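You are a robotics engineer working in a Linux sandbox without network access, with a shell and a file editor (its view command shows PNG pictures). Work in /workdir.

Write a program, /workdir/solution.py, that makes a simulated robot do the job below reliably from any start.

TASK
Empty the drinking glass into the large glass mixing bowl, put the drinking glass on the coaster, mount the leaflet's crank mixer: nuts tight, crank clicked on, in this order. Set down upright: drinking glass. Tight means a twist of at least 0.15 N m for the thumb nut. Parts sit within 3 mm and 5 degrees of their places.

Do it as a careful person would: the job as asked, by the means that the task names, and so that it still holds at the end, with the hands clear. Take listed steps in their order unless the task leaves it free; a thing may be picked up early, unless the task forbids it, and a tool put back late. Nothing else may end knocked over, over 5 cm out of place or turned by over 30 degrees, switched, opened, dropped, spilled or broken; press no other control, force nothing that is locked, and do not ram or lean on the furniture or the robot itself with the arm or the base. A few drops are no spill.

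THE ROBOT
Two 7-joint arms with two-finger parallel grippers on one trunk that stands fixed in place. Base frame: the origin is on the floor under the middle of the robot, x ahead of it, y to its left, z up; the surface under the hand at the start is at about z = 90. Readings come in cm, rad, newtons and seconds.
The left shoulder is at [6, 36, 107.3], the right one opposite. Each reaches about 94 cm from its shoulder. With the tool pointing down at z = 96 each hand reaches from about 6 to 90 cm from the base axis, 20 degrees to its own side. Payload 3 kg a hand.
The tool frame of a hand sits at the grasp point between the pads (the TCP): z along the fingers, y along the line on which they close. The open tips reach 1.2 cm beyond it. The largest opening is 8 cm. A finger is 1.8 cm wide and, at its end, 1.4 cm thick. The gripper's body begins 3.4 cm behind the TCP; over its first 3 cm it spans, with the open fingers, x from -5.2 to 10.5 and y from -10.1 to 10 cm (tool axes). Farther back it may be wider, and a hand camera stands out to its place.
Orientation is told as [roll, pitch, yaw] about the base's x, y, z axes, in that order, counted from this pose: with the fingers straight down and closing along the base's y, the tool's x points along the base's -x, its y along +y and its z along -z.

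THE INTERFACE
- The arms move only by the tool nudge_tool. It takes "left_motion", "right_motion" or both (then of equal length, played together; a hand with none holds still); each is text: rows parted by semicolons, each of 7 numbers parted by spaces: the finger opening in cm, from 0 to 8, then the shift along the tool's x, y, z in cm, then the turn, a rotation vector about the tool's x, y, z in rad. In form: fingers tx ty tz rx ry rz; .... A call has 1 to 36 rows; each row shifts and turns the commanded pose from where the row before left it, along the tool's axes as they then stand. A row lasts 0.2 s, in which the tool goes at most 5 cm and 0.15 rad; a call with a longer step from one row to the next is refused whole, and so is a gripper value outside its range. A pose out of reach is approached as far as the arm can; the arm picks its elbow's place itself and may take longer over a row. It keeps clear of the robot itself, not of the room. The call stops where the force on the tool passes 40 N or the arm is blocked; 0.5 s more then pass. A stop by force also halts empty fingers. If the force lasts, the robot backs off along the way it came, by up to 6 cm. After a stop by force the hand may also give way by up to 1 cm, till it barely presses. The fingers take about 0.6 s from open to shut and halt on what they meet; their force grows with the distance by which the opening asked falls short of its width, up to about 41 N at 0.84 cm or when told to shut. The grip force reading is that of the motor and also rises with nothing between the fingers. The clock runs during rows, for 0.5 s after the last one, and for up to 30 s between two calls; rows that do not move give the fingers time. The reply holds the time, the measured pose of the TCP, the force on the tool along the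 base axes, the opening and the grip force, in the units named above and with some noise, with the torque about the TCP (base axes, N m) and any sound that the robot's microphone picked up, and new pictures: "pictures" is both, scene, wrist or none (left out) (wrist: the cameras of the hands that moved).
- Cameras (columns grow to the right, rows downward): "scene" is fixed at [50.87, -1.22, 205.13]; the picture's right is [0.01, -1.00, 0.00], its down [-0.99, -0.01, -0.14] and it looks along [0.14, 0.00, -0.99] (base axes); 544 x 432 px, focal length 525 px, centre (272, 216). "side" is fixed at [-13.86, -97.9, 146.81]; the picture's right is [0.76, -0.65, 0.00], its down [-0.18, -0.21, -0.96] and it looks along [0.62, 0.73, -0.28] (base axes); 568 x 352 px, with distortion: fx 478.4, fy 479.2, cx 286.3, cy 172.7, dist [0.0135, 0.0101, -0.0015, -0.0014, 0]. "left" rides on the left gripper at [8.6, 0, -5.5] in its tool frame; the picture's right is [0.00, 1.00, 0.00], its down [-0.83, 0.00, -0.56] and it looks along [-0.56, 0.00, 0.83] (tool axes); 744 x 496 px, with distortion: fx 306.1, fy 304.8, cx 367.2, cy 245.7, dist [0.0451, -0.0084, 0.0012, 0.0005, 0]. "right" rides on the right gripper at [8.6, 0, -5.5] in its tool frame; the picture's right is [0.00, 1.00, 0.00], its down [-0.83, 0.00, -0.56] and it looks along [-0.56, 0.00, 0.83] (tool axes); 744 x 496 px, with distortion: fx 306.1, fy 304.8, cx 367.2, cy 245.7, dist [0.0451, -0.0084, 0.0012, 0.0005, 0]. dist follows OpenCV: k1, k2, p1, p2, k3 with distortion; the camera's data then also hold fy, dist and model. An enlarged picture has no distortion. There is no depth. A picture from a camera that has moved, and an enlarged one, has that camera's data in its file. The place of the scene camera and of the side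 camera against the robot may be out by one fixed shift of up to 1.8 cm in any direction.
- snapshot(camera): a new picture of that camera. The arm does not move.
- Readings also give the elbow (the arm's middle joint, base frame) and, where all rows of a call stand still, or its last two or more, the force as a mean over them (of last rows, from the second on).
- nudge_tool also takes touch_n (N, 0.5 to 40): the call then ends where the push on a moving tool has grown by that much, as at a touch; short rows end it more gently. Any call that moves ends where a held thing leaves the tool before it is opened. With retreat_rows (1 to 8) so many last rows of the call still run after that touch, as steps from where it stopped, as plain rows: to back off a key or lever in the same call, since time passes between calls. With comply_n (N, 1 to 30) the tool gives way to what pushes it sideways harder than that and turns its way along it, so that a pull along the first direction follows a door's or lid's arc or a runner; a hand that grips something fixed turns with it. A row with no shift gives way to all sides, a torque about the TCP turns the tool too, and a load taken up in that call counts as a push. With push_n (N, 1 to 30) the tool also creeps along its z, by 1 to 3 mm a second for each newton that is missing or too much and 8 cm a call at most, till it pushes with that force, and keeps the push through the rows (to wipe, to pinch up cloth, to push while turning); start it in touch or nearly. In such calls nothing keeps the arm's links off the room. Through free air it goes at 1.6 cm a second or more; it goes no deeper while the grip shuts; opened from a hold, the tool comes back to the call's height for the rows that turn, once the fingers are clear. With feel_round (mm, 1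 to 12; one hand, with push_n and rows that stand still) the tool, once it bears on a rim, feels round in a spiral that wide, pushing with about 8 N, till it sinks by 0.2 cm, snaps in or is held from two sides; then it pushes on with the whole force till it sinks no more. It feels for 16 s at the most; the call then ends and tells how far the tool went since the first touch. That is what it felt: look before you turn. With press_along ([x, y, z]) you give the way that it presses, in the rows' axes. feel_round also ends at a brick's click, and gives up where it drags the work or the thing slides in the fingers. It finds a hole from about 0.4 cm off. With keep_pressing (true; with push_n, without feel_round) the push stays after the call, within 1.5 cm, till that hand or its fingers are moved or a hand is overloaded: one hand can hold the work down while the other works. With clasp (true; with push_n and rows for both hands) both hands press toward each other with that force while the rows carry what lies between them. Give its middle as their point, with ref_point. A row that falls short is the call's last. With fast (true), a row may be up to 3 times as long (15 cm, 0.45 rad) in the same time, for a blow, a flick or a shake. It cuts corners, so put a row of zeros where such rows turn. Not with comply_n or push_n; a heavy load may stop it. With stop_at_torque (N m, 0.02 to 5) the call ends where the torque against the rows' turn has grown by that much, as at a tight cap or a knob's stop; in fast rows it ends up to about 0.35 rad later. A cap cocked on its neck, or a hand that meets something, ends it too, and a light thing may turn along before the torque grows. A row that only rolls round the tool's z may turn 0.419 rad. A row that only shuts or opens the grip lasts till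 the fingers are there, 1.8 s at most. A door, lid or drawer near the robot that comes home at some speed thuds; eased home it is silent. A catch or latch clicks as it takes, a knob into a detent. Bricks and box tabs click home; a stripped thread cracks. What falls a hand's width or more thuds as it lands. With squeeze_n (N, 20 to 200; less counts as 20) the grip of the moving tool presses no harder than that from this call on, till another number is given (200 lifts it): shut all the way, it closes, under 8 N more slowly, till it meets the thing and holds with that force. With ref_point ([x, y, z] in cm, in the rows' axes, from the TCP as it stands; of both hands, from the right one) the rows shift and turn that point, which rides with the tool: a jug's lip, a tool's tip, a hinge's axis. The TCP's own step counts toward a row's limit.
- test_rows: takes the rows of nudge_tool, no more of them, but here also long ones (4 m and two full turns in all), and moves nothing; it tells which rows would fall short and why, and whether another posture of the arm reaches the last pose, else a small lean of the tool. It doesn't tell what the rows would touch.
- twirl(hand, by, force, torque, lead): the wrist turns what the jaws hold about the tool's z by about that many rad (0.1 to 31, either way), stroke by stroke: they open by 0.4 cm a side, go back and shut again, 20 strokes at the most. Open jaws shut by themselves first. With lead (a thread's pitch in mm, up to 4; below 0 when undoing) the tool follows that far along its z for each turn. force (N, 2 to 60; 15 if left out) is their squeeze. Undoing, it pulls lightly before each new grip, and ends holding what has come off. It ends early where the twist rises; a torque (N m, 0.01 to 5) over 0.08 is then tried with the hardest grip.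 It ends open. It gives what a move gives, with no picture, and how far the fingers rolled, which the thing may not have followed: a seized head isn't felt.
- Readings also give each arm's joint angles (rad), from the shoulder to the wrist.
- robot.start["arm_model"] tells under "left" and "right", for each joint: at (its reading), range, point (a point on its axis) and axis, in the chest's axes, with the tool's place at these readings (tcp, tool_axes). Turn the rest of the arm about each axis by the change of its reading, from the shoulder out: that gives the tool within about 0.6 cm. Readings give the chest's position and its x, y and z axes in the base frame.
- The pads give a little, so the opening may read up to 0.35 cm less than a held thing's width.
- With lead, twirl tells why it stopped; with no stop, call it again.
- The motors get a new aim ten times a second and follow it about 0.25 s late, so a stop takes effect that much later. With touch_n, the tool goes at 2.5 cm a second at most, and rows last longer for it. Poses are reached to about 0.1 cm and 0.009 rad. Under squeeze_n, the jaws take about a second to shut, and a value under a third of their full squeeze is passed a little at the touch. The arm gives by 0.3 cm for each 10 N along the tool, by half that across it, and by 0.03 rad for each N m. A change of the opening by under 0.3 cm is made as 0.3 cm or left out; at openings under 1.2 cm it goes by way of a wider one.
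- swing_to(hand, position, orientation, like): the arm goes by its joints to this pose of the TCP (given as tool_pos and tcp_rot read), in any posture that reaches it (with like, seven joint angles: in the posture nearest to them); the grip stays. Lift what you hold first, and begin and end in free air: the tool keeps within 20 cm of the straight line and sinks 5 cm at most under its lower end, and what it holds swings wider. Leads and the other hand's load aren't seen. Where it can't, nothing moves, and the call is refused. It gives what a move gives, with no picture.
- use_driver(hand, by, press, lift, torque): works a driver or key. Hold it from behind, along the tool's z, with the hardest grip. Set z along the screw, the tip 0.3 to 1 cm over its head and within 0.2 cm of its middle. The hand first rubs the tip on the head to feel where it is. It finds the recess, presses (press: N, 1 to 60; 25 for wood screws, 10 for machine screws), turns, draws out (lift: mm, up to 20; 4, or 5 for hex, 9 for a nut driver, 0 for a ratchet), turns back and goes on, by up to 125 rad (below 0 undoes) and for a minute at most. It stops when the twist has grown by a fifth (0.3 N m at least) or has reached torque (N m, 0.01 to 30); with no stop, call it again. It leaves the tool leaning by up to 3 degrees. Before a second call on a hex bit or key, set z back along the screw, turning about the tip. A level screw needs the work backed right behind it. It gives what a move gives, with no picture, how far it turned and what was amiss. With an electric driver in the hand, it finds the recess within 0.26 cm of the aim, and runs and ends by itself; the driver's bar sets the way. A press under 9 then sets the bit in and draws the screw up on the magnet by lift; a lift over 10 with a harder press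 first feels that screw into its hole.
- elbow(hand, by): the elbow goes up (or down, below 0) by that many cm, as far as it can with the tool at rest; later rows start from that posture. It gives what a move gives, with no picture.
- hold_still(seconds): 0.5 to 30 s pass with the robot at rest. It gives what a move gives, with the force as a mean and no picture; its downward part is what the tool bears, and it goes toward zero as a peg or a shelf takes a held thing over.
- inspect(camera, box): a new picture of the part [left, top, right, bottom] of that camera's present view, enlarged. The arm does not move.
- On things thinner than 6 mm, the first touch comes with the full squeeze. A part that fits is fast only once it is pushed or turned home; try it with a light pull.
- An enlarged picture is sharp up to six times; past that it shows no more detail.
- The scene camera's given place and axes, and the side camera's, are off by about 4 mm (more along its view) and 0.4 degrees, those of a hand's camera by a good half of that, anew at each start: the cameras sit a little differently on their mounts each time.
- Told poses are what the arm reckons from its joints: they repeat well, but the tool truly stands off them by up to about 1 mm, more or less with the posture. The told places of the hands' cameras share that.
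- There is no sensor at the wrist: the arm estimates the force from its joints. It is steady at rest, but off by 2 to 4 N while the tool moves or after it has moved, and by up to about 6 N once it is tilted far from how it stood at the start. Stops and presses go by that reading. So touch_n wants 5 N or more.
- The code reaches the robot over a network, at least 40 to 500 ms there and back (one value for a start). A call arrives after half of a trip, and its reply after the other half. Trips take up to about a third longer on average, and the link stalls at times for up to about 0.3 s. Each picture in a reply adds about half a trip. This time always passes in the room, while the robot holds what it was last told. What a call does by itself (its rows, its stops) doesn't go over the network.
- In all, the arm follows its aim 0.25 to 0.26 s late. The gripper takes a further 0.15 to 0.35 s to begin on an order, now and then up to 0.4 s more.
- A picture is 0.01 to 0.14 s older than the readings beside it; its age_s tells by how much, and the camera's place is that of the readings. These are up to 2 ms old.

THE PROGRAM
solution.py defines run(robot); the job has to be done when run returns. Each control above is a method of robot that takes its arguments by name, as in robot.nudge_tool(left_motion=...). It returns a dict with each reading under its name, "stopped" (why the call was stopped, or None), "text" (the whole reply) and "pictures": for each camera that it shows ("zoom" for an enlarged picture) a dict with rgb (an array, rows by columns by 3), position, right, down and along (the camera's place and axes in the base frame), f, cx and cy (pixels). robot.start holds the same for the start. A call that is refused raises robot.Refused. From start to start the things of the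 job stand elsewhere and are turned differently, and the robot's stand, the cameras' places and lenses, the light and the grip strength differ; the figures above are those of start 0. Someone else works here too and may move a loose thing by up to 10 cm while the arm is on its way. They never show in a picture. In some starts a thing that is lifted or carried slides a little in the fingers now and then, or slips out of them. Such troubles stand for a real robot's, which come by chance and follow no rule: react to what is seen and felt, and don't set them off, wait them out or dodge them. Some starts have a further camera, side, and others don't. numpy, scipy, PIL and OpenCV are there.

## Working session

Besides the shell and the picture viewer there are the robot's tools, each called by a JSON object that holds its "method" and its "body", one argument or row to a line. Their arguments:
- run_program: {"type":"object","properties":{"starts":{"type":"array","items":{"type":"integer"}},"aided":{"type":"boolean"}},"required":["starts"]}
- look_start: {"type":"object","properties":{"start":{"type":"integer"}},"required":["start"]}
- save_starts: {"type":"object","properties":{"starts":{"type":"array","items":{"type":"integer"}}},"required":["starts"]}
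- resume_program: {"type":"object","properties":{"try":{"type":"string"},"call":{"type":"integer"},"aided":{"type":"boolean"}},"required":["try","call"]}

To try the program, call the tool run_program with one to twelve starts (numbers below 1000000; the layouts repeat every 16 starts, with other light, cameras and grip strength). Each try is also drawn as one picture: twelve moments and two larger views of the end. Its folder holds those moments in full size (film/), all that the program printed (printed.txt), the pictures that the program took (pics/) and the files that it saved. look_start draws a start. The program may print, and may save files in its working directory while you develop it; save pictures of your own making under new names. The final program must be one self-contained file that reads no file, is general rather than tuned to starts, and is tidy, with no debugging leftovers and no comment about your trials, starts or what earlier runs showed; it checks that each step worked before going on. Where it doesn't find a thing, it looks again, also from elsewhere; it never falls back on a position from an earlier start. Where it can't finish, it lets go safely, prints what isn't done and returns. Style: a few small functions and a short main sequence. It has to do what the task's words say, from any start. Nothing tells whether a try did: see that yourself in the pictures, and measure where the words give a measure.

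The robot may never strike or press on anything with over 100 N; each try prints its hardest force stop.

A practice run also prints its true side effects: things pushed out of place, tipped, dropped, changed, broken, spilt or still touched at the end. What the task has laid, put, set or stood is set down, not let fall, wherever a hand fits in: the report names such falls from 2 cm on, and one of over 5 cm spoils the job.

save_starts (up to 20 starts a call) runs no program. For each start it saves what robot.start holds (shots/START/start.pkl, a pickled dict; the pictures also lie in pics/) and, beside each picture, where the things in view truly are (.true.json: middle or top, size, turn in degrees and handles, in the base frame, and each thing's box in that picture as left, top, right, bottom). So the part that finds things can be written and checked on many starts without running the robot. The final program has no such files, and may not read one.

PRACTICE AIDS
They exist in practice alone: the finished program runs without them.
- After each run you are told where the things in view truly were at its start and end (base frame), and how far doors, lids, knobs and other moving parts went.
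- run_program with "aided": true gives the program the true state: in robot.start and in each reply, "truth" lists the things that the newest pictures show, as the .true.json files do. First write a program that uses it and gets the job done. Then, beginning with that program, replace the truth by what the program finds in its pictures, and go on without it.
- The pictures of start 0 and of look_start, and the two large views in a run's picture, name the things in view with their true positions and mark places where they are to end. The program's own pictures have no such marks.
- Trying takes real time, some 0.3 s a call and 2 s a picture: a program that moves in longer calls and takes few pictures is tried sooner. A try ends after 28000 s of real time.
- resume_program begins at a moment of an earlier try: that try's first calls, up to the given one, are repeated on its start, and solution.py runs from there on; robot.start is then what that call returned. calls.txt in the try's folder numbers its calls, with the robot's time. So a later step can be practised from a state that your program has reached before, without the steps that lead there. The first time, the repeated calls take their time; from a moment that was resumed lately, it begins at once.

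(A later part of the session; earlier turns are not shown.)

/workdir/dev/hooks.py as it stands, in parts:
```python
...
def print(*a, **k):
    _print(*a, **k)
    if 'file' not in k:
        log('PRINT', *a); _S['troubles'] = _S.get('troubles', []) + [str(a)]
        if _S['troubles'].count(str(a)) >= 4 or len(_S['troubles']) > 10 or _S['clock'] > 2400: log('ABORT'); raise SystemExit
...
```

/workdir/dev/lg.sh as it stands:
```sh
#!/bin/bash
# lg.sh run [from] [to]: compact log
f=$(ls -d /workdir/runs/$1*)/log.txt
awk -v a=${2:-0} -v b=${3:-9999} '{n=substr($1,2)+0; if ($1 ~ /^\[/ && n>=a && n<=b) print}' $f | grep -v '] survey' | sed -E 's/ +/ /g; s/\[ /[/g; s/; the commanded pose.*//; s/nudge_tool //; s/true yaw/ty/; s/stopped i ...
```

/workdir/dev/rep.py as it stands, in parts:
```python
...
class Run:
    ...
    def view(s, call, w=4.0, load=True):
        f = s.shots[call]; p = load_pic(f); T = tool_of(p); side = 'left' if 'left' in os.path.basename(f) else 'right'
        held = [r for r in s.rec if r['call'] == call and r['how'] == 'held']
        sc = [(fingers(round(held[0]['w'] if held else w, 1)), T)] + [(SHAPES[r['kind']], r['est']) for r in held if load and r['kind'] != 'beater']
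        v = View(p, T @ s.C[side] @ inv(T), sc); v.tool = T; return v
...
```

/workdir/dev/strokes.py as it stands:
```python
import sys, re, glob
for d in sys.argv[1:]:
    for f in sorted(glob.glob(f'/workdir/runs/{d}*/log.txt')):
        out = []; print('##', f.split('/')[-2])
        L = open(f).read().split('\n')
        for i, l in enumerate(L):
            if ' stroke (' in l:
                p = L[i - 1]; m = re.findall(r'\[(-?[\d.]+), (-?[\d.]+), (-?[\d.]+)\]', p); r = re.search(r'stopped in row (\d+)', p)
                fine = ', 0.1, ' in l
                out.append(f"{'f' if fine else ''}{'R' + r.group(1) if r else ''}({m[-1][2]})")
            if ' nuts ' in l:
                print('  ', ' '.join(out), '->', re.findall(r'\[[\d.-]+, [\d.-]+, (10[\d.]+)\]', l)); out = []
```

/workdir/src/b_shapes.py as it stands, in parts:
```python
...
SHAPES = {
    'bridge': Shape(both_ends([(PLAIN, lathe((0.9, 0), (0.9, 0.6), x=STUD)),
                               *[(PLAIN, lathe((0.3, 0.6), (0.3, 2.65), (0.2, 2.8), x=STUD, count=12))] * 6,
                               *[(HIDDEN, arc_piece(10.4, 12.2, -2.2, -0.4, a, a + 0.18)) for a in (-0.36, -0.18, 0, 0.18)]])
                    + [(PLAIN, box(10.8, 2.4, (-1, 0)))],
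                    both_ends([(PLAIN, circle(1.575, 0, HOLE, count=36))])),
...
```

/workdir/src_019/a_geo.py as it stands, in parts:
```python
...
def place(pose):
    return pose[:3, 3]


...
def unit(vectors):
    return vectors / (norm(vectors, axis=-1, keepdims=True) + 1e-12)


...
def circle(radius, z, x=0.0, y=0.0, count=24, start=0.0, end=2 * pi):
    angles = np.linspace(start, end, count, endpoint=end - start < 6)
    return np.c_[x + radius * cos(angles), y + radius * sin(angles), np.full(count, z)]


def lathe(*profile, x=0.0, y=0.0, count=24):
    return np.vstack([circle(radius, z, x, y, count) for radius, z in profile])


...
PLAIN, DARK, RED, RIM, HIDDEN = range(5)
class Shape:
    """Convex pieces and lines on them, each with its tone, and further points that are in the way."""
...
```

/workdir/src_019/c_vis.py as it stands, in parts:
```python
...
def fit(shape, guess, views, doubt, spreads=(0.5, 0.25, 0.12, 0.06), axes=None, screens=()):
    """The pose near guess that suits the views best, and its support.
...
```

```bash
cd /workdir; W=190 dev/lg.sh 024_start32 20 110 | head -50; echo; W=190 dev/lg.sh 024_start28 20 110 | head -50
```

```text
[32] planned in 0 s
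[32] approach glass right w 7.8 use 2 [75.52 -22.14 98. ] lean 0 yaw 45 None
[35] meas glass [0.5, 0.5, 0.5, 0.5, 0.49, 0.49, 0.5] n1 moved 0.16 at [75.39 -22.04 95.4 ] yaw -0.0 tilt 0.0 ERR [-0.01 0.06 0. ] ty -91.0 tilt 0
[39] meas glass [0.53, 0.53, 0.53, 0.53, 0.53, 0.53, 0.53] n2 moved 0.01 at [75.39 -22.05 95.4 ] yaw -0.0 tilt 0.0 ERR [-0.01 0.05 0. ] ty -91.0 tilt 0
[40] at [75.33 -22.1 98.02] lean 0 yaw 45 q [0.36 0.58 -0.21 1.48 0.13 1.09 -0.66]
[42] meas glass [0.63] n1 moved 0.08 at [75.34 -22.03 95.4 ] yaw -0.0 tilt 0.0 ERR [-0.06 0.07 -0. ] ty -91.0 tilt 0
[42] closed 7.75 44.7
[44] held glass [0.59, 0.6, 0.6] 0.6 slid 0.01 w 7.75 at [75.28 -21.96 108.57] yaw -0.0 tilt 0.0 ERR [-0.02 0.04 -0.03] ty -91.0 tilt 0
[47] held glass [0.31, 0.33, 0.35] 0.35 slid 0.04 w 7.75 at [71.03 -9.89 108.11] yaw 114.1 tilt 0.4 ERR [-0.07 -0.09 0.01] ty 23.0 tilt 0
[47] meas bowl [0.29] n1 moved 0.00 at [74.97 -5.01 95.15] yaw -0.1 tilt 0.0 ERR [-0.03 -0.01 -0.05] ty -90.0 tilt 0
[51] ==== step 1 mount glass clock 116.6 real 396
[53] lower glass on coaster [82.63 -35.56 98.62] lean 0 yaw 119
[55] TROUBLE in look the glass has slipped in the hand [0.0, 0.0, 0.0, 0.14, 0.07, 0.04, 0.0, 0.03, 0.04, 0.05, 0.0, 0.0, 0.15, 0.0, 0.0, 0.0, 0.01, 0.0, 0.01, 0.01, 0.03, 0.07, 0.02, 0.06, 
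[55] PRINT the glass has slipped in the hand
[55] LETGO
[57] TROUBLE in look the glass has slipped in the hand [0.0, 0.0, 0.0, 0.13, 0.07, 0.04, 0.0, 0.04, 0.04, 0.05, 0.0, 0.0, 0.14, 0.0, 0.0, 0.0, 0.01, 0.01, 0.01, 0.01, 0.02, 0.07, 0.02, 0.07,
[57] SETDOWN
[58] right {} [82.35, -35.55, 111.18] F [-1.2, 0.6, -2.1] op 7.95 ['right OOR: row 3 (row 3: the arm is stretched; short']
[60] right [43.0, -20.15, 97.15] F [0.1, 0.7, -2.1] op 7.95 ["r 36: TOUCH
[90] PRINT the glass is not to be seen
[90] LETGO
[91] hold_still right {} [41.99, -8.04, 128.03] F [0.3, -0.2, 0.3] op 8.0 ['heard: crash']

[32] planned in 0 s
[32] approach glass right w 7.8 use 2 [69.64 -13.39 98. ] lean 0 yaw 0 None
[35] meas glass [0.5, 0.5, 0.49, 0.49, 0.49, 0.5, 0.5] n1 moved 0.09 at [69.6 -13.31 95.4 ] yaw 0.0 tilt 0.0 ERR [0.1 -0.11 0. ] ty 164.0 tilt 0
[39] meas glass [0.54, 0.54, 0.54, 0.54, 0.54, 0.54, 0.54] n2 moved 0.05 at [69.61 -13.31 95.4 ] yaw 0.0 tilt 0.0 ERR [0.11 -0.11 0. ] ty 164.0 tilt 0
[40] at [69.59 -13.28 97.97] lean 0 yaw 0 q [0.33 0.47 0.02 1.65 -0. 1.02 0.34]
[42] meas glass [0.64] n1 moved 0.07 at [69.54 -13.28 95.4 ] yaw 0.0 tilt 0.0 ERR [0.04 -0.08 0. ] ty 164.0 tilt 0
[42] closed 7.7 32.2
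[44] held glass [0.02, 0.04, 0.05] 0.44 slid 2.48 w 8.01 at [70.19 -13.25 110.49] yaw -0.1 tilt 16.7 ERR [0.79 0.05 2.09] ty 169.0 tilt 1
[47] held glass [0.13, 0.3, 0.32] 0.36 slid 0.33 w 8.01 at [59.52 -3. 107.82] yaw 154.4 tilt 0.4 ERR [-1.28 0.4 1.42] ty -37.0 tilt 17
[47] meas bowl [0.33] n1 moved 0.00 at [64.78 5.02 95.15] yaw 0.0 tilt 0.0 ERR [-0.22 0.02 -0.05] ty -90.0 tilt 0
[51] ==== step 1 mount glass clock 114.6 real 436
[53] lower glass on coaster [69.09 -29.18 99.01] lean 17 yaw 150
[55] held glass [0.29, 0.29, 0.3] 0.4 slid 0.00 w 7.98 at [69.14 -29.28 98.02] yaw 149.7 tilt 0.3 ERR [-1.26 0.42 1.42] ty -42.0 tilt 16
[55] meas coaster [0.39, 0.39, 0.39, 0.33, 0.33, 0.37, 0.39] n1 moved 0.32 at [69.41 -29.07 90.3 ] yaw -0.3 tilt 0.0 ERR [0.41 0.03 0. ] ty -107.0 tilt 0
[57] right [69.41, -28.96, 101.0] F [1.6, -1.1, 2.9] op 7.98 ["r 5: TOUCH
[58] held glass [0.22, 0.28, 0.31] 0.37 slid 0.15 w 7.98 at [69.51 -29.06 98.14] yaw 149.8 tilt 0.4 ERR [-1.19 0.34 1.54] ty -42.0 tilt 16
[58] lowered False off [0.15 -0. 2.14] dist 2.18 q [0.09 0.23 0.05 2.01 -0.3 0.69 -2.27]
[59] lower glass on coaster [69.32 -28.97 98.86] lean 17 yaw 150
[61] held glass [0.29, 0.29, 0.29] 0.38 slid 0.00 w 7.98 at [69.47 -29.1 98.11] yaw 149.3 tilt 0.6 ERR [-1.23 0.4 1.51] ty -42.0 tilt 16
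[61] meas coaster [0.4, 0.4, 0.4, 0.29, 0.38, 0.39, 0.4] n1 moved 0.45 at [69.79 -28.85 90.3 ] yaw -0.3 tilt 0.0 ERR [0.69 0.15 0. ] ty -107.0 tilt 0
[63] held glass [0.3, 0.3, 0.3] 0.39 slid 0.00 w 7.98 at [69.6 -28.93 98.11] yaw 149.7 tilt 1.0 ERR [-1.2 0.37 1.61] ty -41.0 tilt 16
[63] meas coaster [0.38, 0.38, 0.38, 0.3, 0.41, 0.39, 0.38] n2 moved 0.05 at [69.78 -28.79 90.3 ] yaw -0.3 tilt 0.0 ERR [0.68 0.21 0. ] ty -107.0 tilt 0
[64] right [69.87, -28.74, 100.98] F [2.7, -2.1, 2.0] op 7.98 ["r 4: TOUCH
[65] right [69.86, -28.71, 100.98] F [1.8, -1.7, 1.8] op 7.98 ["r 5: TOUCH
[66] held glass [0.3, 0.3, 0.3] 0.38 slid 0.01 w 7.98 at [69.93 -28.82 98.12] yaw 149.8 tilt 0.5 ERR [-1.07 0.38 1.62] ty -41.0 tilt 15
[66] lowered False off [0.1 -0.04 2.12] dist 2.16 q [0.09 0.24 0.06 1.98 -0.29 0.71 -2.28]
[67] lower glass on coaster [69.69 -28.69 98.86] lean 17 yaw 150
[69] held glass [0.3, 0.31, 0.32] 0.39 slid 0.01 w 7.98 at [69.83 -28.84 98.11] yaw 149.7 tilt 0.2 ERR [-1.07 0.36 1.61] ty -42.0 tilt 15
[69] meas coaster [0.38, 0.38, 0.38, 0.31, 0.35, 0.37, 0.37] n1 moved 0.32 at [69.99 -28.54 90.3 ] yaw -0.3 tilt 0.0 ERR [0.79 0.26 0. ] ty -107.0 tilt 0
[71] held glass [0.3, 0.32, 0.32] 0.39 slid 0.12 w 7.98 at [69.9 -28.57 97.97] yaw 149.6 tilt 0.5 ERR [-1.1 0.33 1.47] ty -42.0 tilt 15
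[71] lowered False off [-0.1 -0.07 1.97] dist 2.00 q [0.09 0.24 0.06 1.98 -0.31 0.7 -2.25]
[72] lower glass on coaster [69.89 -28.44 98.99] lean 17 yaw 150
[74] held glass [0.33, 0.32, 0.34] 0.38 slid 0.00 w 7.98 at [69.93 -28.46 97.95] yaw 149.7 tilt 0.0 ERR [-1.17 0.34 1.45] ty -42.0 tilt 15
[74] meas coaster [0.38, 0.39, 0.38, 0.39, 0.37, 0.36, 0.37] n1 moved 0.36 at [70.1 -28.2 90.3] yaw -0.3 tilt 0.0 ERR [0.9 0.5 0. ] ty -107.0 tilt 0
[76] right [69.99, -28.31, 100.98] F [0.3, -0.4, 4.4] op 7.98 ["r 4: TOUCH
[77] held glass [0.32, 0.32, 0.35] 0.38 slid 0.00 w 7.98 at [70.09 -28.39 97.99] yaw 149.5 tilt 0.3 ERR [-1.11 0.41 1.49] ty -42.0 tilt 15
[77] lowered False off [-0.02 -0.16 1.99] dist 2.03 q [0.09 0.25 0.06 1.97 -0.29 0.7 -2.27]
[78] lower glass on coaster [69.99 -28.1 98.99] lean 17 yaw 150
[80] held glass [0.31, 0.32, 0.34] 0.38 slid 0.00 w 7.98 at [70.06 -28.32 98. ] yaw 150.1 tilt 0.5 ERR [-1.14 0.38 1.5 ] ty -41.0 tilt 15
[80] meas coaster [0.39, 0.38, 0.38, 0.32, 0.33, 0.36, 0.39] n1 moved 0.10 at [70.15 -28.12 90.3 ] yaw -0.3 tilt 0.0 ERR [0.85 0.48 0. ] ty -107.0 tilt 0
[82] right [70.17, -27.92, 100.98] F [-0.4, 0.7, 0.7] op 7.98 ["r 4: TOUCH
[83] held glass [0.29, 0.31, 0.32] 0.39 slid 0.01 w 7.98 at [70.27 -27.99 98. ] yaw 149.6 tilt 0.4 ERR [-1.13 0.31 1.5 ] ty -42.0 tilt 15
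[83] lowered False off [0.12 0.17 2. ] dist 2.03 q [0.09 0.25 0.07 1.97 -0.29 0.7 -2.26]
[84] lower glass on coaster [70.05 -28.02 98.98] lean 17 yaw 150
[86] held glass [0.31, 0.3, 0.34] 0.38 slid 0.01 w 7.98 at [70.16 -27.98 98.02] yaw 149.5 tilt 0.3 ERR [-1.14 0.42 1.42] ty -42.0 tilt 15
[86] meas coaster [0.4, 0.4, 0.4, 0.4, 0.4, 0.32, 0.26] n1 moved 0.40 at [70.31 -27.75 90.3 ] yaw -0.3 tilt 0.0 ERR [1.01 0.75 0. ] ty -106.0 tilt 0
[88] right [70.28, -27.9, 101.0] F [0.3, 0.1, 0.8] op 7.98 ["r 4: TOUCH
[89] held glass [0.31, 0.31, 0.33] 0.38 slid 0.00 w 7.98 at [70.38 -28.01 98.01] yaw 150.0 tilt 0.3 ERR [-1.12 0.39 1.51] ty -41.0 tilt 15
[89] lowered False off [0.08 -0.29 2.01] dist 2.05 q [0.09 0.26 0.07 1.96 -0.3 0.71 -2.26]
[90] lower glass on coaster [70.2 -27.65 98.99] lean 17 yaw 150
```

```bash
cd /workdir; sed -n 44,62p runs/024_start32/calls.txt | cut -c1-150; cat dev/mont.py | head -30; python dev/mont.py 3 0.7 024_start32/44h 024_start32/47h 024_start32/55f 024_start28/42m 024_start28/44h 024_start28/47h
```

```text
44 85.8 s snapshot
45 86.7 s test_rows
46 91.2 s nudge_tool
47 91.5 s snapshot
48 101.8 s nudge_tool
49 106.4 s nudge_tool
50 110.2 s hold_still
51 116.6 s nudge_tool
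52 117.0 s test_rows
53 119.9 s nudge_tool
54 120.9 s nudge_tool
55 121.2 s snapshot
56 124.8 s hold_still
57 125.1 s snapshot
58 128.6 s nudge_tool
59 132.2 s nudge_tool
60 140.4 s nudge_tool
61 141.8 s nudge_tool
62 143.6 s nudge_tool
import sys
sys.path.insert(0, '/workdir/dev')
from lib import *
# mont.py cols scale run/n[mhfr][:c] ... : overlays (or raw pictures) of these calls
cols, k = int(sys.argv[1]), float(sys.argv[2]); ims = []
for a in sys.argv[3:]:
    if '/' in a: run, a = a.split('/'); d = glob.glob(f'/workdir/runs/{run}')[0]
    a, *crop = a.split(':')
    if a[-1] == 'r': fs = [shots(run)[int(a[:-1])]]
    else: fs = sorted(glob.glob(f'{d}/ov_{int(a.rstrip("mhf")):03d}_{a[-1] if a[-1] in "mhf" else ""}*.jpg'))
    im = cv2.imread(fs[0])
    if crop: im = cv2.resize(im[200:448, 186:558], None, fx=2, fy=2, interpolation=cv2.INTER_CUBIC)
    cv2.putText(im, run[-2:] + '/' + a, (8, 480), 0, .8, (0, 255, 255), 2)
    ims.append(cv2.resize(im, (int(744 * k), int(496 * k)), interpolation=cv2.INTER_AREA))
while len(ims) % cols: ims.append(ims[0] * 0)
cv2.imwrite('/workdir/pics/m.png', np.vstack([np.hstack(ims[i:i + cols]) for i in range(0, len(ims), cols)]))
```

View /workdir/pics/m.png

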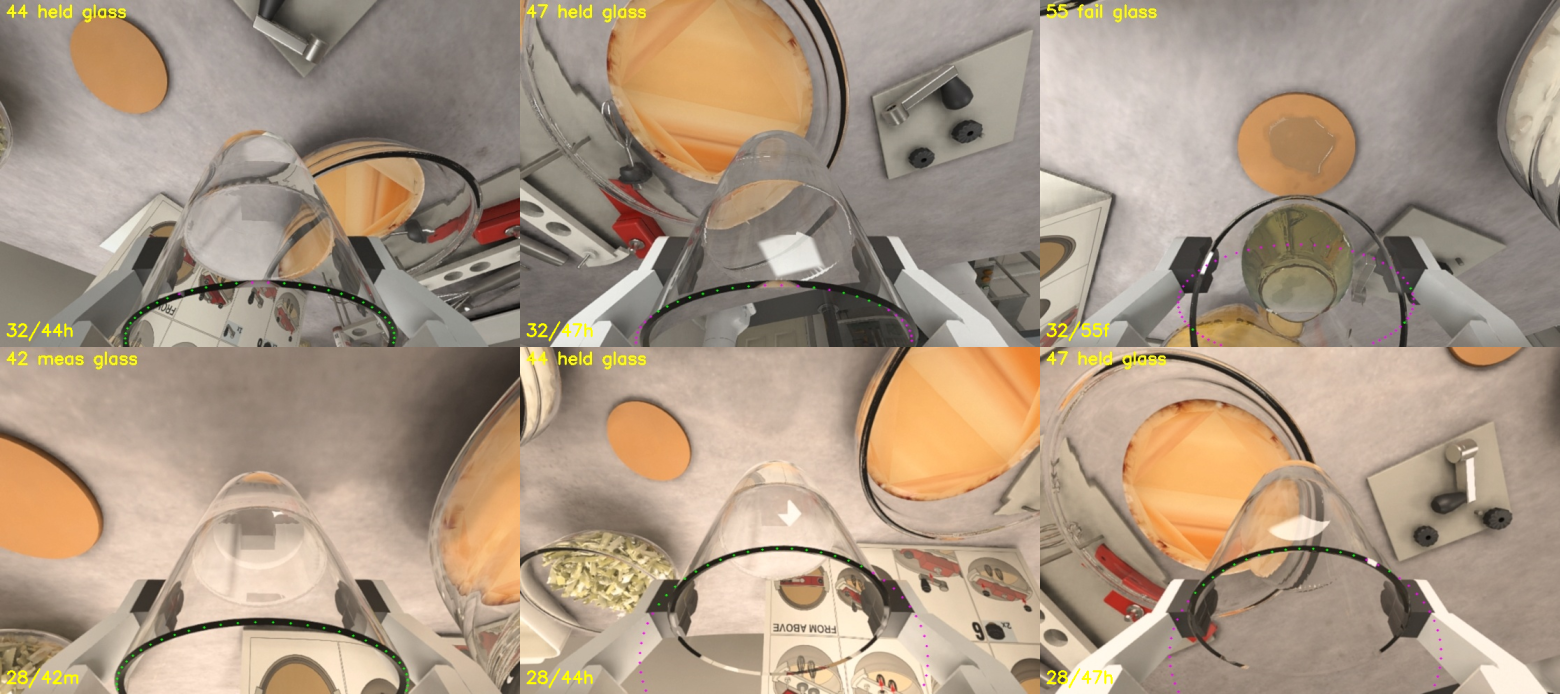

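View /workdir/runs/024_start32/film.png

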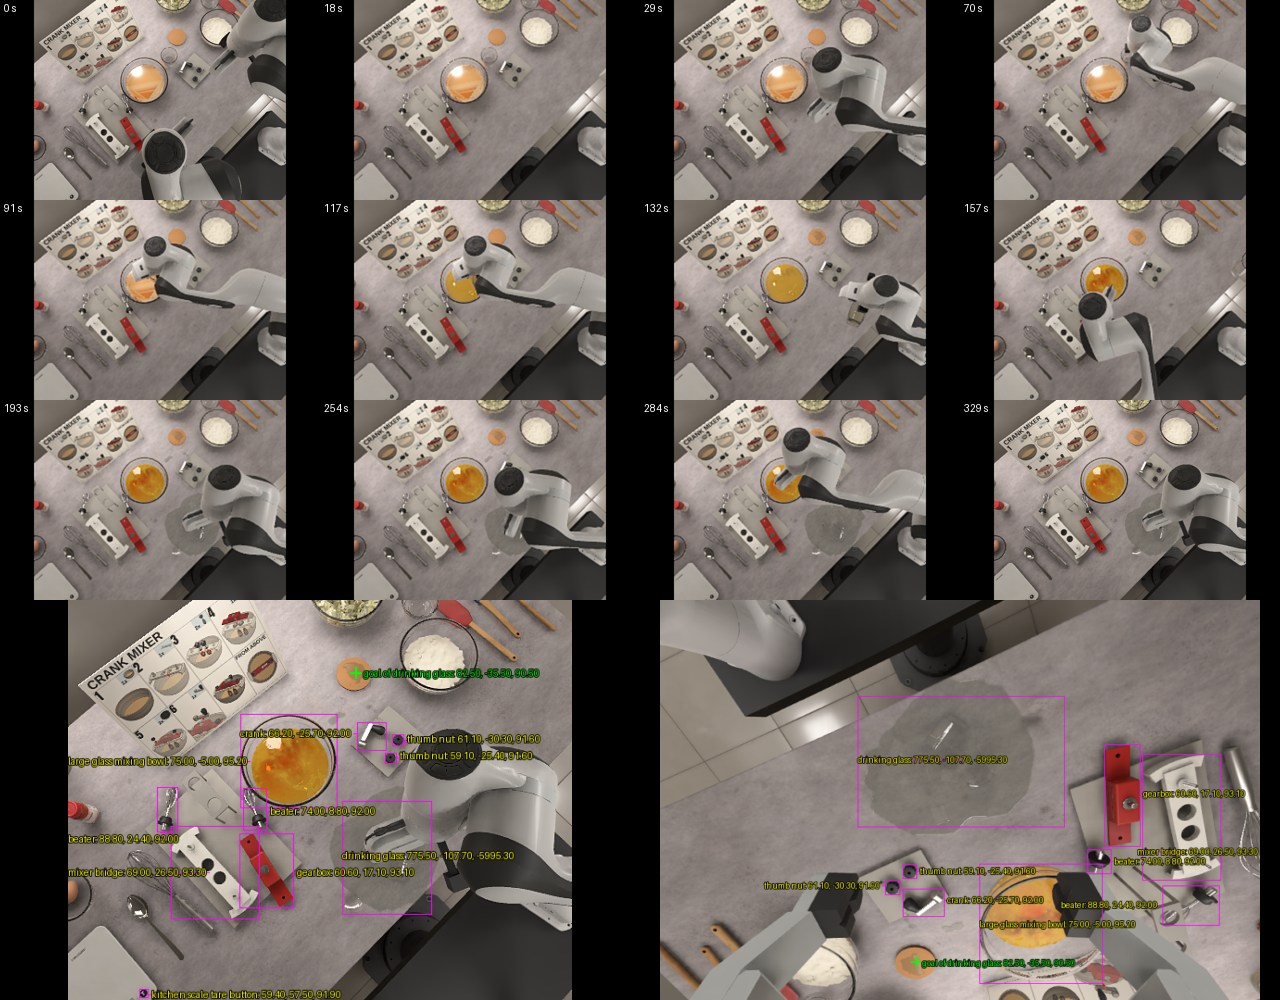

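```bash
cd /workdir; for r in 024_start24 024_start27 024_start29 024_start30 024_start31 024_start42 022_start17 022_start20; do echo $r; grep -A14 "==== step 1 " runs/$r/log.txt | grep -m6 "coaster \[\|glass \[" | sed -E 's/\[[0-9.]+(, [0-9.]+)*\]/S/; s/ +/ /g; s/at \[[^]]*\] yaw [-0-9.]+//; s/true yaw.*//' | cut -c1-90 | head -5| tr '\n' '|'; echo; done; grep -h "PROBE\|centred" runs/024*/log.txt | cut -c1-330;  python dev/strokes.py 024
```

```text
024_start24
S lower glass on coaster [ 71.34 -27.09 98.59] lean 1 yaw 179|S held glass [0.4, 0.62, 0.65] 0.65 slid 0.12 w 7.7  tilt 0.3 ERR [-0.11 0.14 -0.19] |S meas coaster [0.57, 0.46, 0.47, 0.58, 0.58, 0.58, 0.46] n1 moved 0.29  tilt 0.0 ERR [-0.|S held glass [0.57, 0.6, 0.64] 0.64 slid 0.30 w 7.7  tilt 1.2 ERR [-0.19 0.15 -0.12] |S meas glass [0.41, 0.35, 0.4, 0.41, 0.42, 0.42, 0.41] n1 moved 0.31  tilt 0.0 ERR [-0.21 |
024_start27
S lower glass on coaster [ 75.21 -31.78 98.76] lean 1 yaw 166|S held glass [0.28, 0.53, 0.6] 0.6 slid 0.17 w 7.64  tilt 1.0 ERR [-0.07 -0.08 -0.16] |S meas coaster [0.52, 0.5, 0.51, 0.6, 0.6, 0.59, 0.5] n1 moved 0.23  tilt 0.0 ERR [-0.01 -|S held glass [0.59, 0.6, 0.61] 0.61 slid 0.01 w 7.63  tilt 0.4 ERR [-0.01 -0.16 -0.14] |S meas glass [0.36, 0.36, 0.31, 0.34, 0.37, 0.36, 0.35] n1 moved 0.13  tilt 0.0 ERR [ 0.11|
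024_start29
S lower glass on coaster [ 70.47 -31.56 98.58] lean 0 yaw -180|S held glass [0.6, 0.61, 0.62] 0.62 slid 0.00 w 7.72  tilt 0.2 ERR [ 0.01 -0.13 0.02] |S meas coaster [0.56, 0.52, 0.52, 0.6, 0.6, 0.6, 0.53] n1 moved 0.07  tilt 0.0 ERR [ 0.05 |S held glass [0.53, 0.58, 0.59] 0.59 slid 0.06 w 7.72  tilt 0.2 ERR [ 0.03 -0.13 -0.03] |S meas glass [0.45, 0.45, 0.45, 0.45, 0.45, 0.45, 0.45] n1 moved 0.06  tilt 0.0 ERR [-0.01|
024_start30
S lower glass on coaster [ 75.68 -24.77 98.64] lean 0 yaw -180|S held glass [0.59, 0.6, 0.61] 0.62 slid 0.01 w 7.72  tilt 0.5 ERR [-0.15 0.21 -0.03] |S meas coaster [0.52, 0.51, 0.51, 0.52, 0.54, 0.52, 0.52] n1 moved 0.23  tilt 0.0 ERR [0. |S held glass [0.5, 0.56, 0.58] 0.58 slid 0.08 w 7.72  tilt 0.2 ERR [-0.07 0.28 -0.09] |S meas glass [0.4, 0.4, 0.4, 0.41, 0.41, 0.41, 0.4] n1 moved 0.03  tilt 0.0 ERR [-0.09 0.1|
024_start31
S lower glass on coaster [ 69.97 -33.35 98.56] lean 0 yaw 166|S held glass [0.45, 0.47, 0.49] 0.51 slid 0.06 w 7.72  tilt 0.2 ERR [ 0.01 0.08 -0.05] |S meas coaster [0.59, 0.58, 0.59, 0.59, 0.59, 0.59, 0.58] n1 moved 0.37  tilt 0.0 ERR [0.2|S held glass [0.47, 0.48, 0.49] 0.49 slid 0.00 w 7.72  tilt 0.2 ERR [ 0.03 0.01 -0.03] |S meas coaster [0.59, 0.58, 0.59, 0.59, 0.59, 0.59, 0.59] n2 moved 0.03  tilt 0.0 ERR [0.2|
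024_start42
S lower glass on coaster [ 80.24 -28.06 98.73] lean 1 yaw 150|S held glass [0.56, 0.57, 0.61] 0.61 slid 0.01 w 7.69  tilt 0.2 ERR [-0.24 -0. -0.14] |S meas coaster [0.47, 0.4, 0.47, 0.47, 0.47, 0.47, 0.4] n1 moved 0.12  tilt 0.0 ERR [-0.29|S held glass [0.55, 0.56, 0.62] 0.62 slid 0.18 w 7.69  tilt 0.4 ERR [-0.2 -0.07 -0.01] |S meas glass [0.45, 0.45, 0.45, 0.45, 0.45, 0.45, 0.45] n1 moved 0.10  tilt 0.0 ERR [-0.18|
022_start17
S lower glass on coaster [ 70.11 -18.37 98.69] lean 1 yaw 164|S held glass [0.48, 0.56, 0.59] 0.59 slid 0.07 w 7.75  tilt 0.2 ERR [-0.09 -0.06 -0.14] |S meas coaster [0.53, 0.52, 0.52, 0.53, 0.53, 0.53, 0.52] n1 moved 0.11  tilt 0.0 ERR [ 0.|S held glass [0.55, 0.55, 0.61] 0.61 slid 0.00 w 7.75  tilt 0.4 ERR [-0.11 -0.04 -0.14] |S meas glass [0.46, 0.46, 0.46, 0.46, 0.46, 0.46, 0.46] n1 moved 0.15  tilt 0.0 ERR [-0.14|
022_start20
S lower glass on coaster [ 72.57 -19.75 98.71] lean 0 yaw 180|S held glass [0.5, 0.55, 0.65] 0.65 slid 0.17 w 7.67  tilt 0.8 ERR [-0.02 0.01 -0.06] |S meas coaster [0.57, 0.51, 0.51, 0.6, 0.6, 0.6, 0.51] n1 moved 0.06  tilt 0.0 ERR [0.05 0|S held glass [0.67, 0.66, 0.66] 0.67 slid 0.01 w 7.67  tilt 0.3 ERR [ 0.01 0.06 -0.01] |S meas glass [0.47, 0.47, 0.47, 0.47, 0.47, 0.47, 0.47] n1 moved 0.16  tilt 0.0 ERR [0. 0.|
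[317]    PROBE loose right grip 28.6 [-0.01, 0.01, (0.025, 0.06), (0.052, 0.04), (0.082, 0.06), (0.105, 0.09), (0.135, -0.04), (0.162, 0.02)] 0.02
[376]    PROBE tight right grip 30.1 [-0.05, -0.06, (0.019, 0.24), (0.051, 0.32), (0.075, 0.26), (0.101, 0.16), (0.131, 0.35), (0.157, 0.38), (0.187, 0.19), (0.215, 0.19), (0.25, 0.17), (0.271, 0.28), (0.298, 0.15), (0.328, 0.11), (0.358, 0.21), (0.384, 0.28)] 0.04
[493]   centred gearbox est [ 0.08 -0.  ] true [array([0.1, 0. ]), array([0.1, 0. ])]
[597]   centred crank est [0.08 0.05] true [array([0.1, 0.1]), array([0.1, 0.1])]
[283]    PROBE loose right grip 37.6 [-0.02, -0.04, (0.028, 0.0), (0.058, -0.05), (0.082, -0.2), (0.113, -0.01), (0.14, -0.1), (0.168, 0.08)] 0.06
[342]    PROBE tight right grip 37.9 [-0.03, -0.01, (0.026, 0.12), (0.056, 0.26), (0.081, 0.19), (0.11, 0.29), (0.138, 0.29), (0.166, 0.15), (0.194, 0.27), (0.222, 0.4), (0.248, 0.23), (0.276, 0.25), (0.302, 0.31), (0.33, 0.26), (0.358, 0.44), (0.386, 0.38)] -0.03
[449]   centred gearbox est [ 0.03 -0.01] true [array([0.1, 0. ]), array([0.1, 0.1])]
[630]   centred crank est [-0.05 -0.02] true [array([0. , 0.1]), array([0. , 0.1])]
[320]    PROBE loose left grip 32.2 [-0.03, 0.01, (0.024, 0.07), (0.052, 0.03), (0.082, 0.03), (0.106, 0.04), (0.136, -0.02), (0.164, 0.0)] -0.02
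[387]    PROBE tight left grip 32.2 [-0.04, -0.01, (0.019, 0.15), (0.052, 0.17), (0.08, 0.22), (0.11, 0.12), (0.143, 0.22), (0.174, 0.17), (0.204, 0.15), (0.237, 0.03), (0.256, 0.27), (0.286, 0.39), (0.316, 0.38), (0.349, 0.38), (0.373, 0.31), (0.408, 0.22)] 0.0
[508]   centred gearbox est [0.07 0.02] true [array([0., 0.]), array([ 0. , -0.1])]
[546]   centred crank est [ 0.1  -0.03] true [array([0.1, 0.1]), array([0.1, 0. ])]
[251]    PROBE loose right grip 39.8 [0.12, 0.05, (0.028, -0.02), (0.05, -0.06), (0.078, -0.1), (0.108, 0.05), (0.137, 0.01), (0.162, -0.05)] 0.0
[314]    PROBE tight right grip 39.8 [-0.03, -0.03, (0.016, 0.29), (0.045, 0.12), (0.077, 0.09), (0.105, 0.26), (0.133, 0.15), (0.164, -0.08), (0.192, -0.03), (0.22, 0.07), (0.248, 0.1), (0.281, 0.12), (0.304, -0.05), (0.344, -0.03), (0.372, -0.05), (0.396, 0.1)] -0.17
[431]   centred gearbox est [-0.04 -0.04] true [array([0., 0.]), array([ 0. , -0.1])]
[552]   centred crank est [0.06 0.01] true [array([0.1, 0.1]), array([0.1, 0.1])]
[332]    PROBE loose right grip 42.2 [-0.02, -0.07, (0.024, -0.07), (0.056, -0.03), (0.085, 0.1), (0.11, 0.11), (0.136, 0.07), (0.164, 0.06)] 0.05
[399]    PROBE tight right grip 42.4 [0.12, 0.14, (0.02, 0.41), (0.044, 0.28), (0.074, 0.27), (0.1, 0.37), (0.128, 0.2), (0.157, 0.2), (0.18, 0.27), (0.213, 0.34), (0.241, 0.37), (0.262, 0.38), (0.288, 0.37), (0.323, 0.34), (0.344, 0.54), (0.381, 0.41)] -0.02
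[525]   centred gearbox est [0.01 0.02] true [array([0., 0.]), array([-0.1, -0.1])]
[580]   centred crank est [-0.12 -0.  ] true [array([-0.1,  0.1]), array([-0.2,  0. ])]
[386]    PROBE loose right grip 37.5 [-0.02, -0.02, (0.024, -0.02), (0.056, 0.03), (0.089, 0.02), (0.12, 0.09), (0.15, 0.12), (0.174, 0.11)] 0.11
[445]    PROBE tight right grip 37.2 [0.08, 0.09, (0.017, 0.34), (0.049, 0.47), (0.073, 0.62), (0.099, 0.65), (0.127, 0.61), (0.159, 0.49), (0.188, 0.65), (0.216, 0.43), (0.244, 0.41), (0.279, 0.57), (0.304, 0.54), (0.335, 0.22), (0.359, 0.43), (0.393, 0.54)] 0.19
[571]   centred gearbox est [0.03 0.01] true [array([0. , 0.1]), array([0., 0.])]
[653]   centred crank est [ 0.07 -0.01] true [array([0.1, 0.1]), array([0.1, 0.1])]
## 024_start24
   (0.13) (0.02) (0.05) (-0.11) (0.07) (0.1) (0.04) R14(0.18) fR5(-0.15) -> ['103.2']
   (-0.03) (-0.21) (0.01) R4(0.01) f(-0.02) (-0.13) (-0.13) (-0.12) (-0.21) R10(-0.25) fR3(-0.31) -> ['103.2', '103.2']
## 024_start27
   (-0.08) (-0.06) (-0.07) (0.07) (0.03) (-0.15) (0.0) R14(-0.12) fR4(-0.21) -> ['103.2']
   (0.01) (-0.12) (-0.07) (-0.2) (0.0) (-0.11) (-0.07) R14(-0.15) fR4(-0.11) -> ['103.2', '103.2']
## 024_start28
## 024_start29
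   (0.04) (-0.06) (-0.02) (-0.04) R6(-0.01) f(0.0) (-0.07) (0.11) (-0.08) R9(-0.05) fR4(-0.32) -> ['103.2']
   (0.03) R14(-0.03) f(0.06) (-0.01) (0.11) (-0.11) (0.0) R7(0.0) f(-0.06) (-0.14) R5(0.05) fR3(-0.09) -> ['103.2', '103.2']
## 024_start30
   (-0.04) (-0.1) (-0.02) (-0.01) (0.09) (-0.07) (-0.04) (0.08) R3(-0.22) fR3(-0.31) -> ['103.2']
   R10(0.25) f(0.24) (0.12) (0.19) (0.3) (0.21) (0.2) (0.25) (0.28) R4(0.31) fR4(0.14) -> ['103.2', '103.2']
## 024_start31
   (-0.03) (-0.08) (-0.08) (0.07) (0.11) (-0.02) R6(-0.06) f(0.03) (0.05) R7(-0.1) fR3(-0.22) -> ['103.2']
   (0.16) (-0.11) (0.03) (-0.07) (-0.03) (0.03) (-0.1) R14(-0.28) fR4(-0.11) -> ['103.2', '103.2']
## 024_start32
## 024_start42
   (0.11) (0.05) (0.11) (0.17) (0.05) (0.07) (0.21) R14(-0.07) fR8(-0.04) -> ['103.2']
   (-0.03) (-0.02) (0.08) (0.0) (0.0) (0.11) (0.01) R14(-0.01) fR4(-0.12) -> ['103.2', '103.2']
```

```bash
cd /workdir; cat > dev/g1.py <<'E'
from rep import *
names = [os.path.basename(d) for d in sorted(glob.glob('/workdir/runs/02[124]_*')) if not d.endswith(('024_start28', '024_start32'))]
data = []
for n in names:
    R = Run(n); seen = 0
    for r in R.rec:
        if r['kind'] == 'glass' and r['how'] == 'meas':
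            v = R.view(r['call'], 7.8 if seen == 2 else 8.0, False); data.append(('g%d' % min(seen, 3), v, r, None)); seen += 1
        if r['kind'] == 'coaster':
            h = [x for x in R.rec if x['call'] == r['call'] and x['how'] == 'held'][0]
            data.append(('c', R.view(r['call'], 7.7, False), r, h))
def err(v, P, T):
    e = place(P) - place(T); a = unit(v.tool[:3, 0] * [1, 1, 0]); return [e @ a, e @ v.tool[:3, 1], e[2]]
for rad, z in ((4.0, 10.8), (3.95, 10.8), (3.95, 10.7), (4.0, 10.7), (3.9, 10.7), (4.05, 10.8)):
    sh = Shape([(HIDDEN, lathe((3, 0), (4.06, 10.5)))], [(RIM, circle(rad, z, count=72))]); out = {}
    for k, v, r, h in data:
        if k[0] == 'g':
            P, s = fit(sh, r['true'], [v], [.6, .6, .02, .004, .004, .1]); out.setdefault(k, []).append(err(v, P, r['true']) + [s])
    print(rad, z, ' '.join(f'{k} {np.mean(o, 0)[[0, 1, 3]].round(2)}±{np.std(o, 0)[:2].round(2)}' for k, o in out.items()))
for rad, z in ((4.8, .6), (4.75, .55), (4.85, .55), (4.8, .5)):
  for occl in (0, 1):
    sh = Shape([(PLAIN, lathe((rad, 0), (rad, z), count=48))]); o = []
    for k, v, r, h in data:
        if k == 'c':
            P, s = fit(sh, r['true'], [v], [.6, .6, .08, .004, .004, .1], screens=[(SHAPES['glass'], h['est'])] * occl); o.append(err(v, P, r['true']) + [s])
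    print('coaster', rad, z, occl, np.mean(o, 0).round(2), np.std(o, 0).round(2))
E
cd dev; OMP_NUM_THREADS=1 python g1.py; cd ..; python dev/mont.py 3 0.7 024_start24/55m 024_start42/55m 024_start31/55m
```

```text
4.0 10.8 g0 [-0.03 -0.03  0.49]±[0.06 0.06] g1 [-0.02 -0.02  0.59]±[0.07 0.05] g2 [-0.03 -0.03  0.64]±[0.07 0.07] g3 [-0.02  0.05  0.44]±[0.11 0.13]
3.95 10.8 g0 [ 0.03 -0.03  0.52]±[0.06 0.06] g1 [ 0.04 -0.02  0.6 ]±[0.06 0.05] g2 [ 0.03 -0.03  0.65]±[0.07 0.06] g3 [0.04 0.05 0.48]±[0.11 0.14]
3.95 10.7 g0 [-0.06 -0.03  0.49]±[0.06 0.05] g1 [-0.12 -0.    0.58]±[0.08 0.06] g2 [-0.12 -0.03  0.61]±[0.09 0.07] g3 [-0.04  0.04  0.45]±[0.11 0.14]
4.0 10.7 g0 [-0.11 -0.03  0.52]±[0.07 0.06] g1 [-0.17 -0.01  0.6 ]±[0.08 0.05] g2 [-0.17 -0.04  0.64]±[0.08 0.06] g3 [-0.1   0.05  0.48]±[0.11 0.14]
3.9 10.7 g0 [-0.01 -0.04  0.42]±[0.06 0.06] g1 [-0.07  0.    0.55]±[0.08 0.07] g2 [-0.08 -0.04  0.57]±[0.09 0.08] g3 [0.02 0.02 0.37]±[0.11 0.13]
4.05 10.8 g0 [-0.09 -0.02  0.43]±[0.06 0.04] g1 [-0.07 -0.02  0.57]±[0.07 0.06] g2 [-0.08 -0.03  0.62]±[0.07 0.07] g3 [-0.07  0.06  0.37]±[0.11 0.13]
coaster 4.8 0.6 0 [-0.    0.05 -0.01  0.57] [0.13 0.14 0.01 0.04]
coaster 4.8 0.6 1 [ 0.01  0.05 -0.01  0.68] [0.13 0.14 0.01 0.05]
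coaster 4.75 0.55 0 [0.1  0.04 0.01 0.55] [0.13 0.14 0.01 0.05]
coaster 4.75 0.55 1 [0.1  0.04 0.01 0.67] [0.13 0.14 0.01 0.06]
coaster 4.85 0.55 0 [-0.08  0.06 -0.    0.57] [0.14 0.14 0.01 0.03]
coaster 4.85 0.55 1 [-0.08  0.07 -0.01  0.69] [0.13 0.15 0.   0.05]
coaster 4.8 0.5 0 [-0.    0.04 -0.    0.57] [0.14 0.14 0.01 0.04]
coaster 4.8 0.5 1 [ 0.01  0.04 -0.    0.7 ] [0.14 0.14 0.01 0.04]
```

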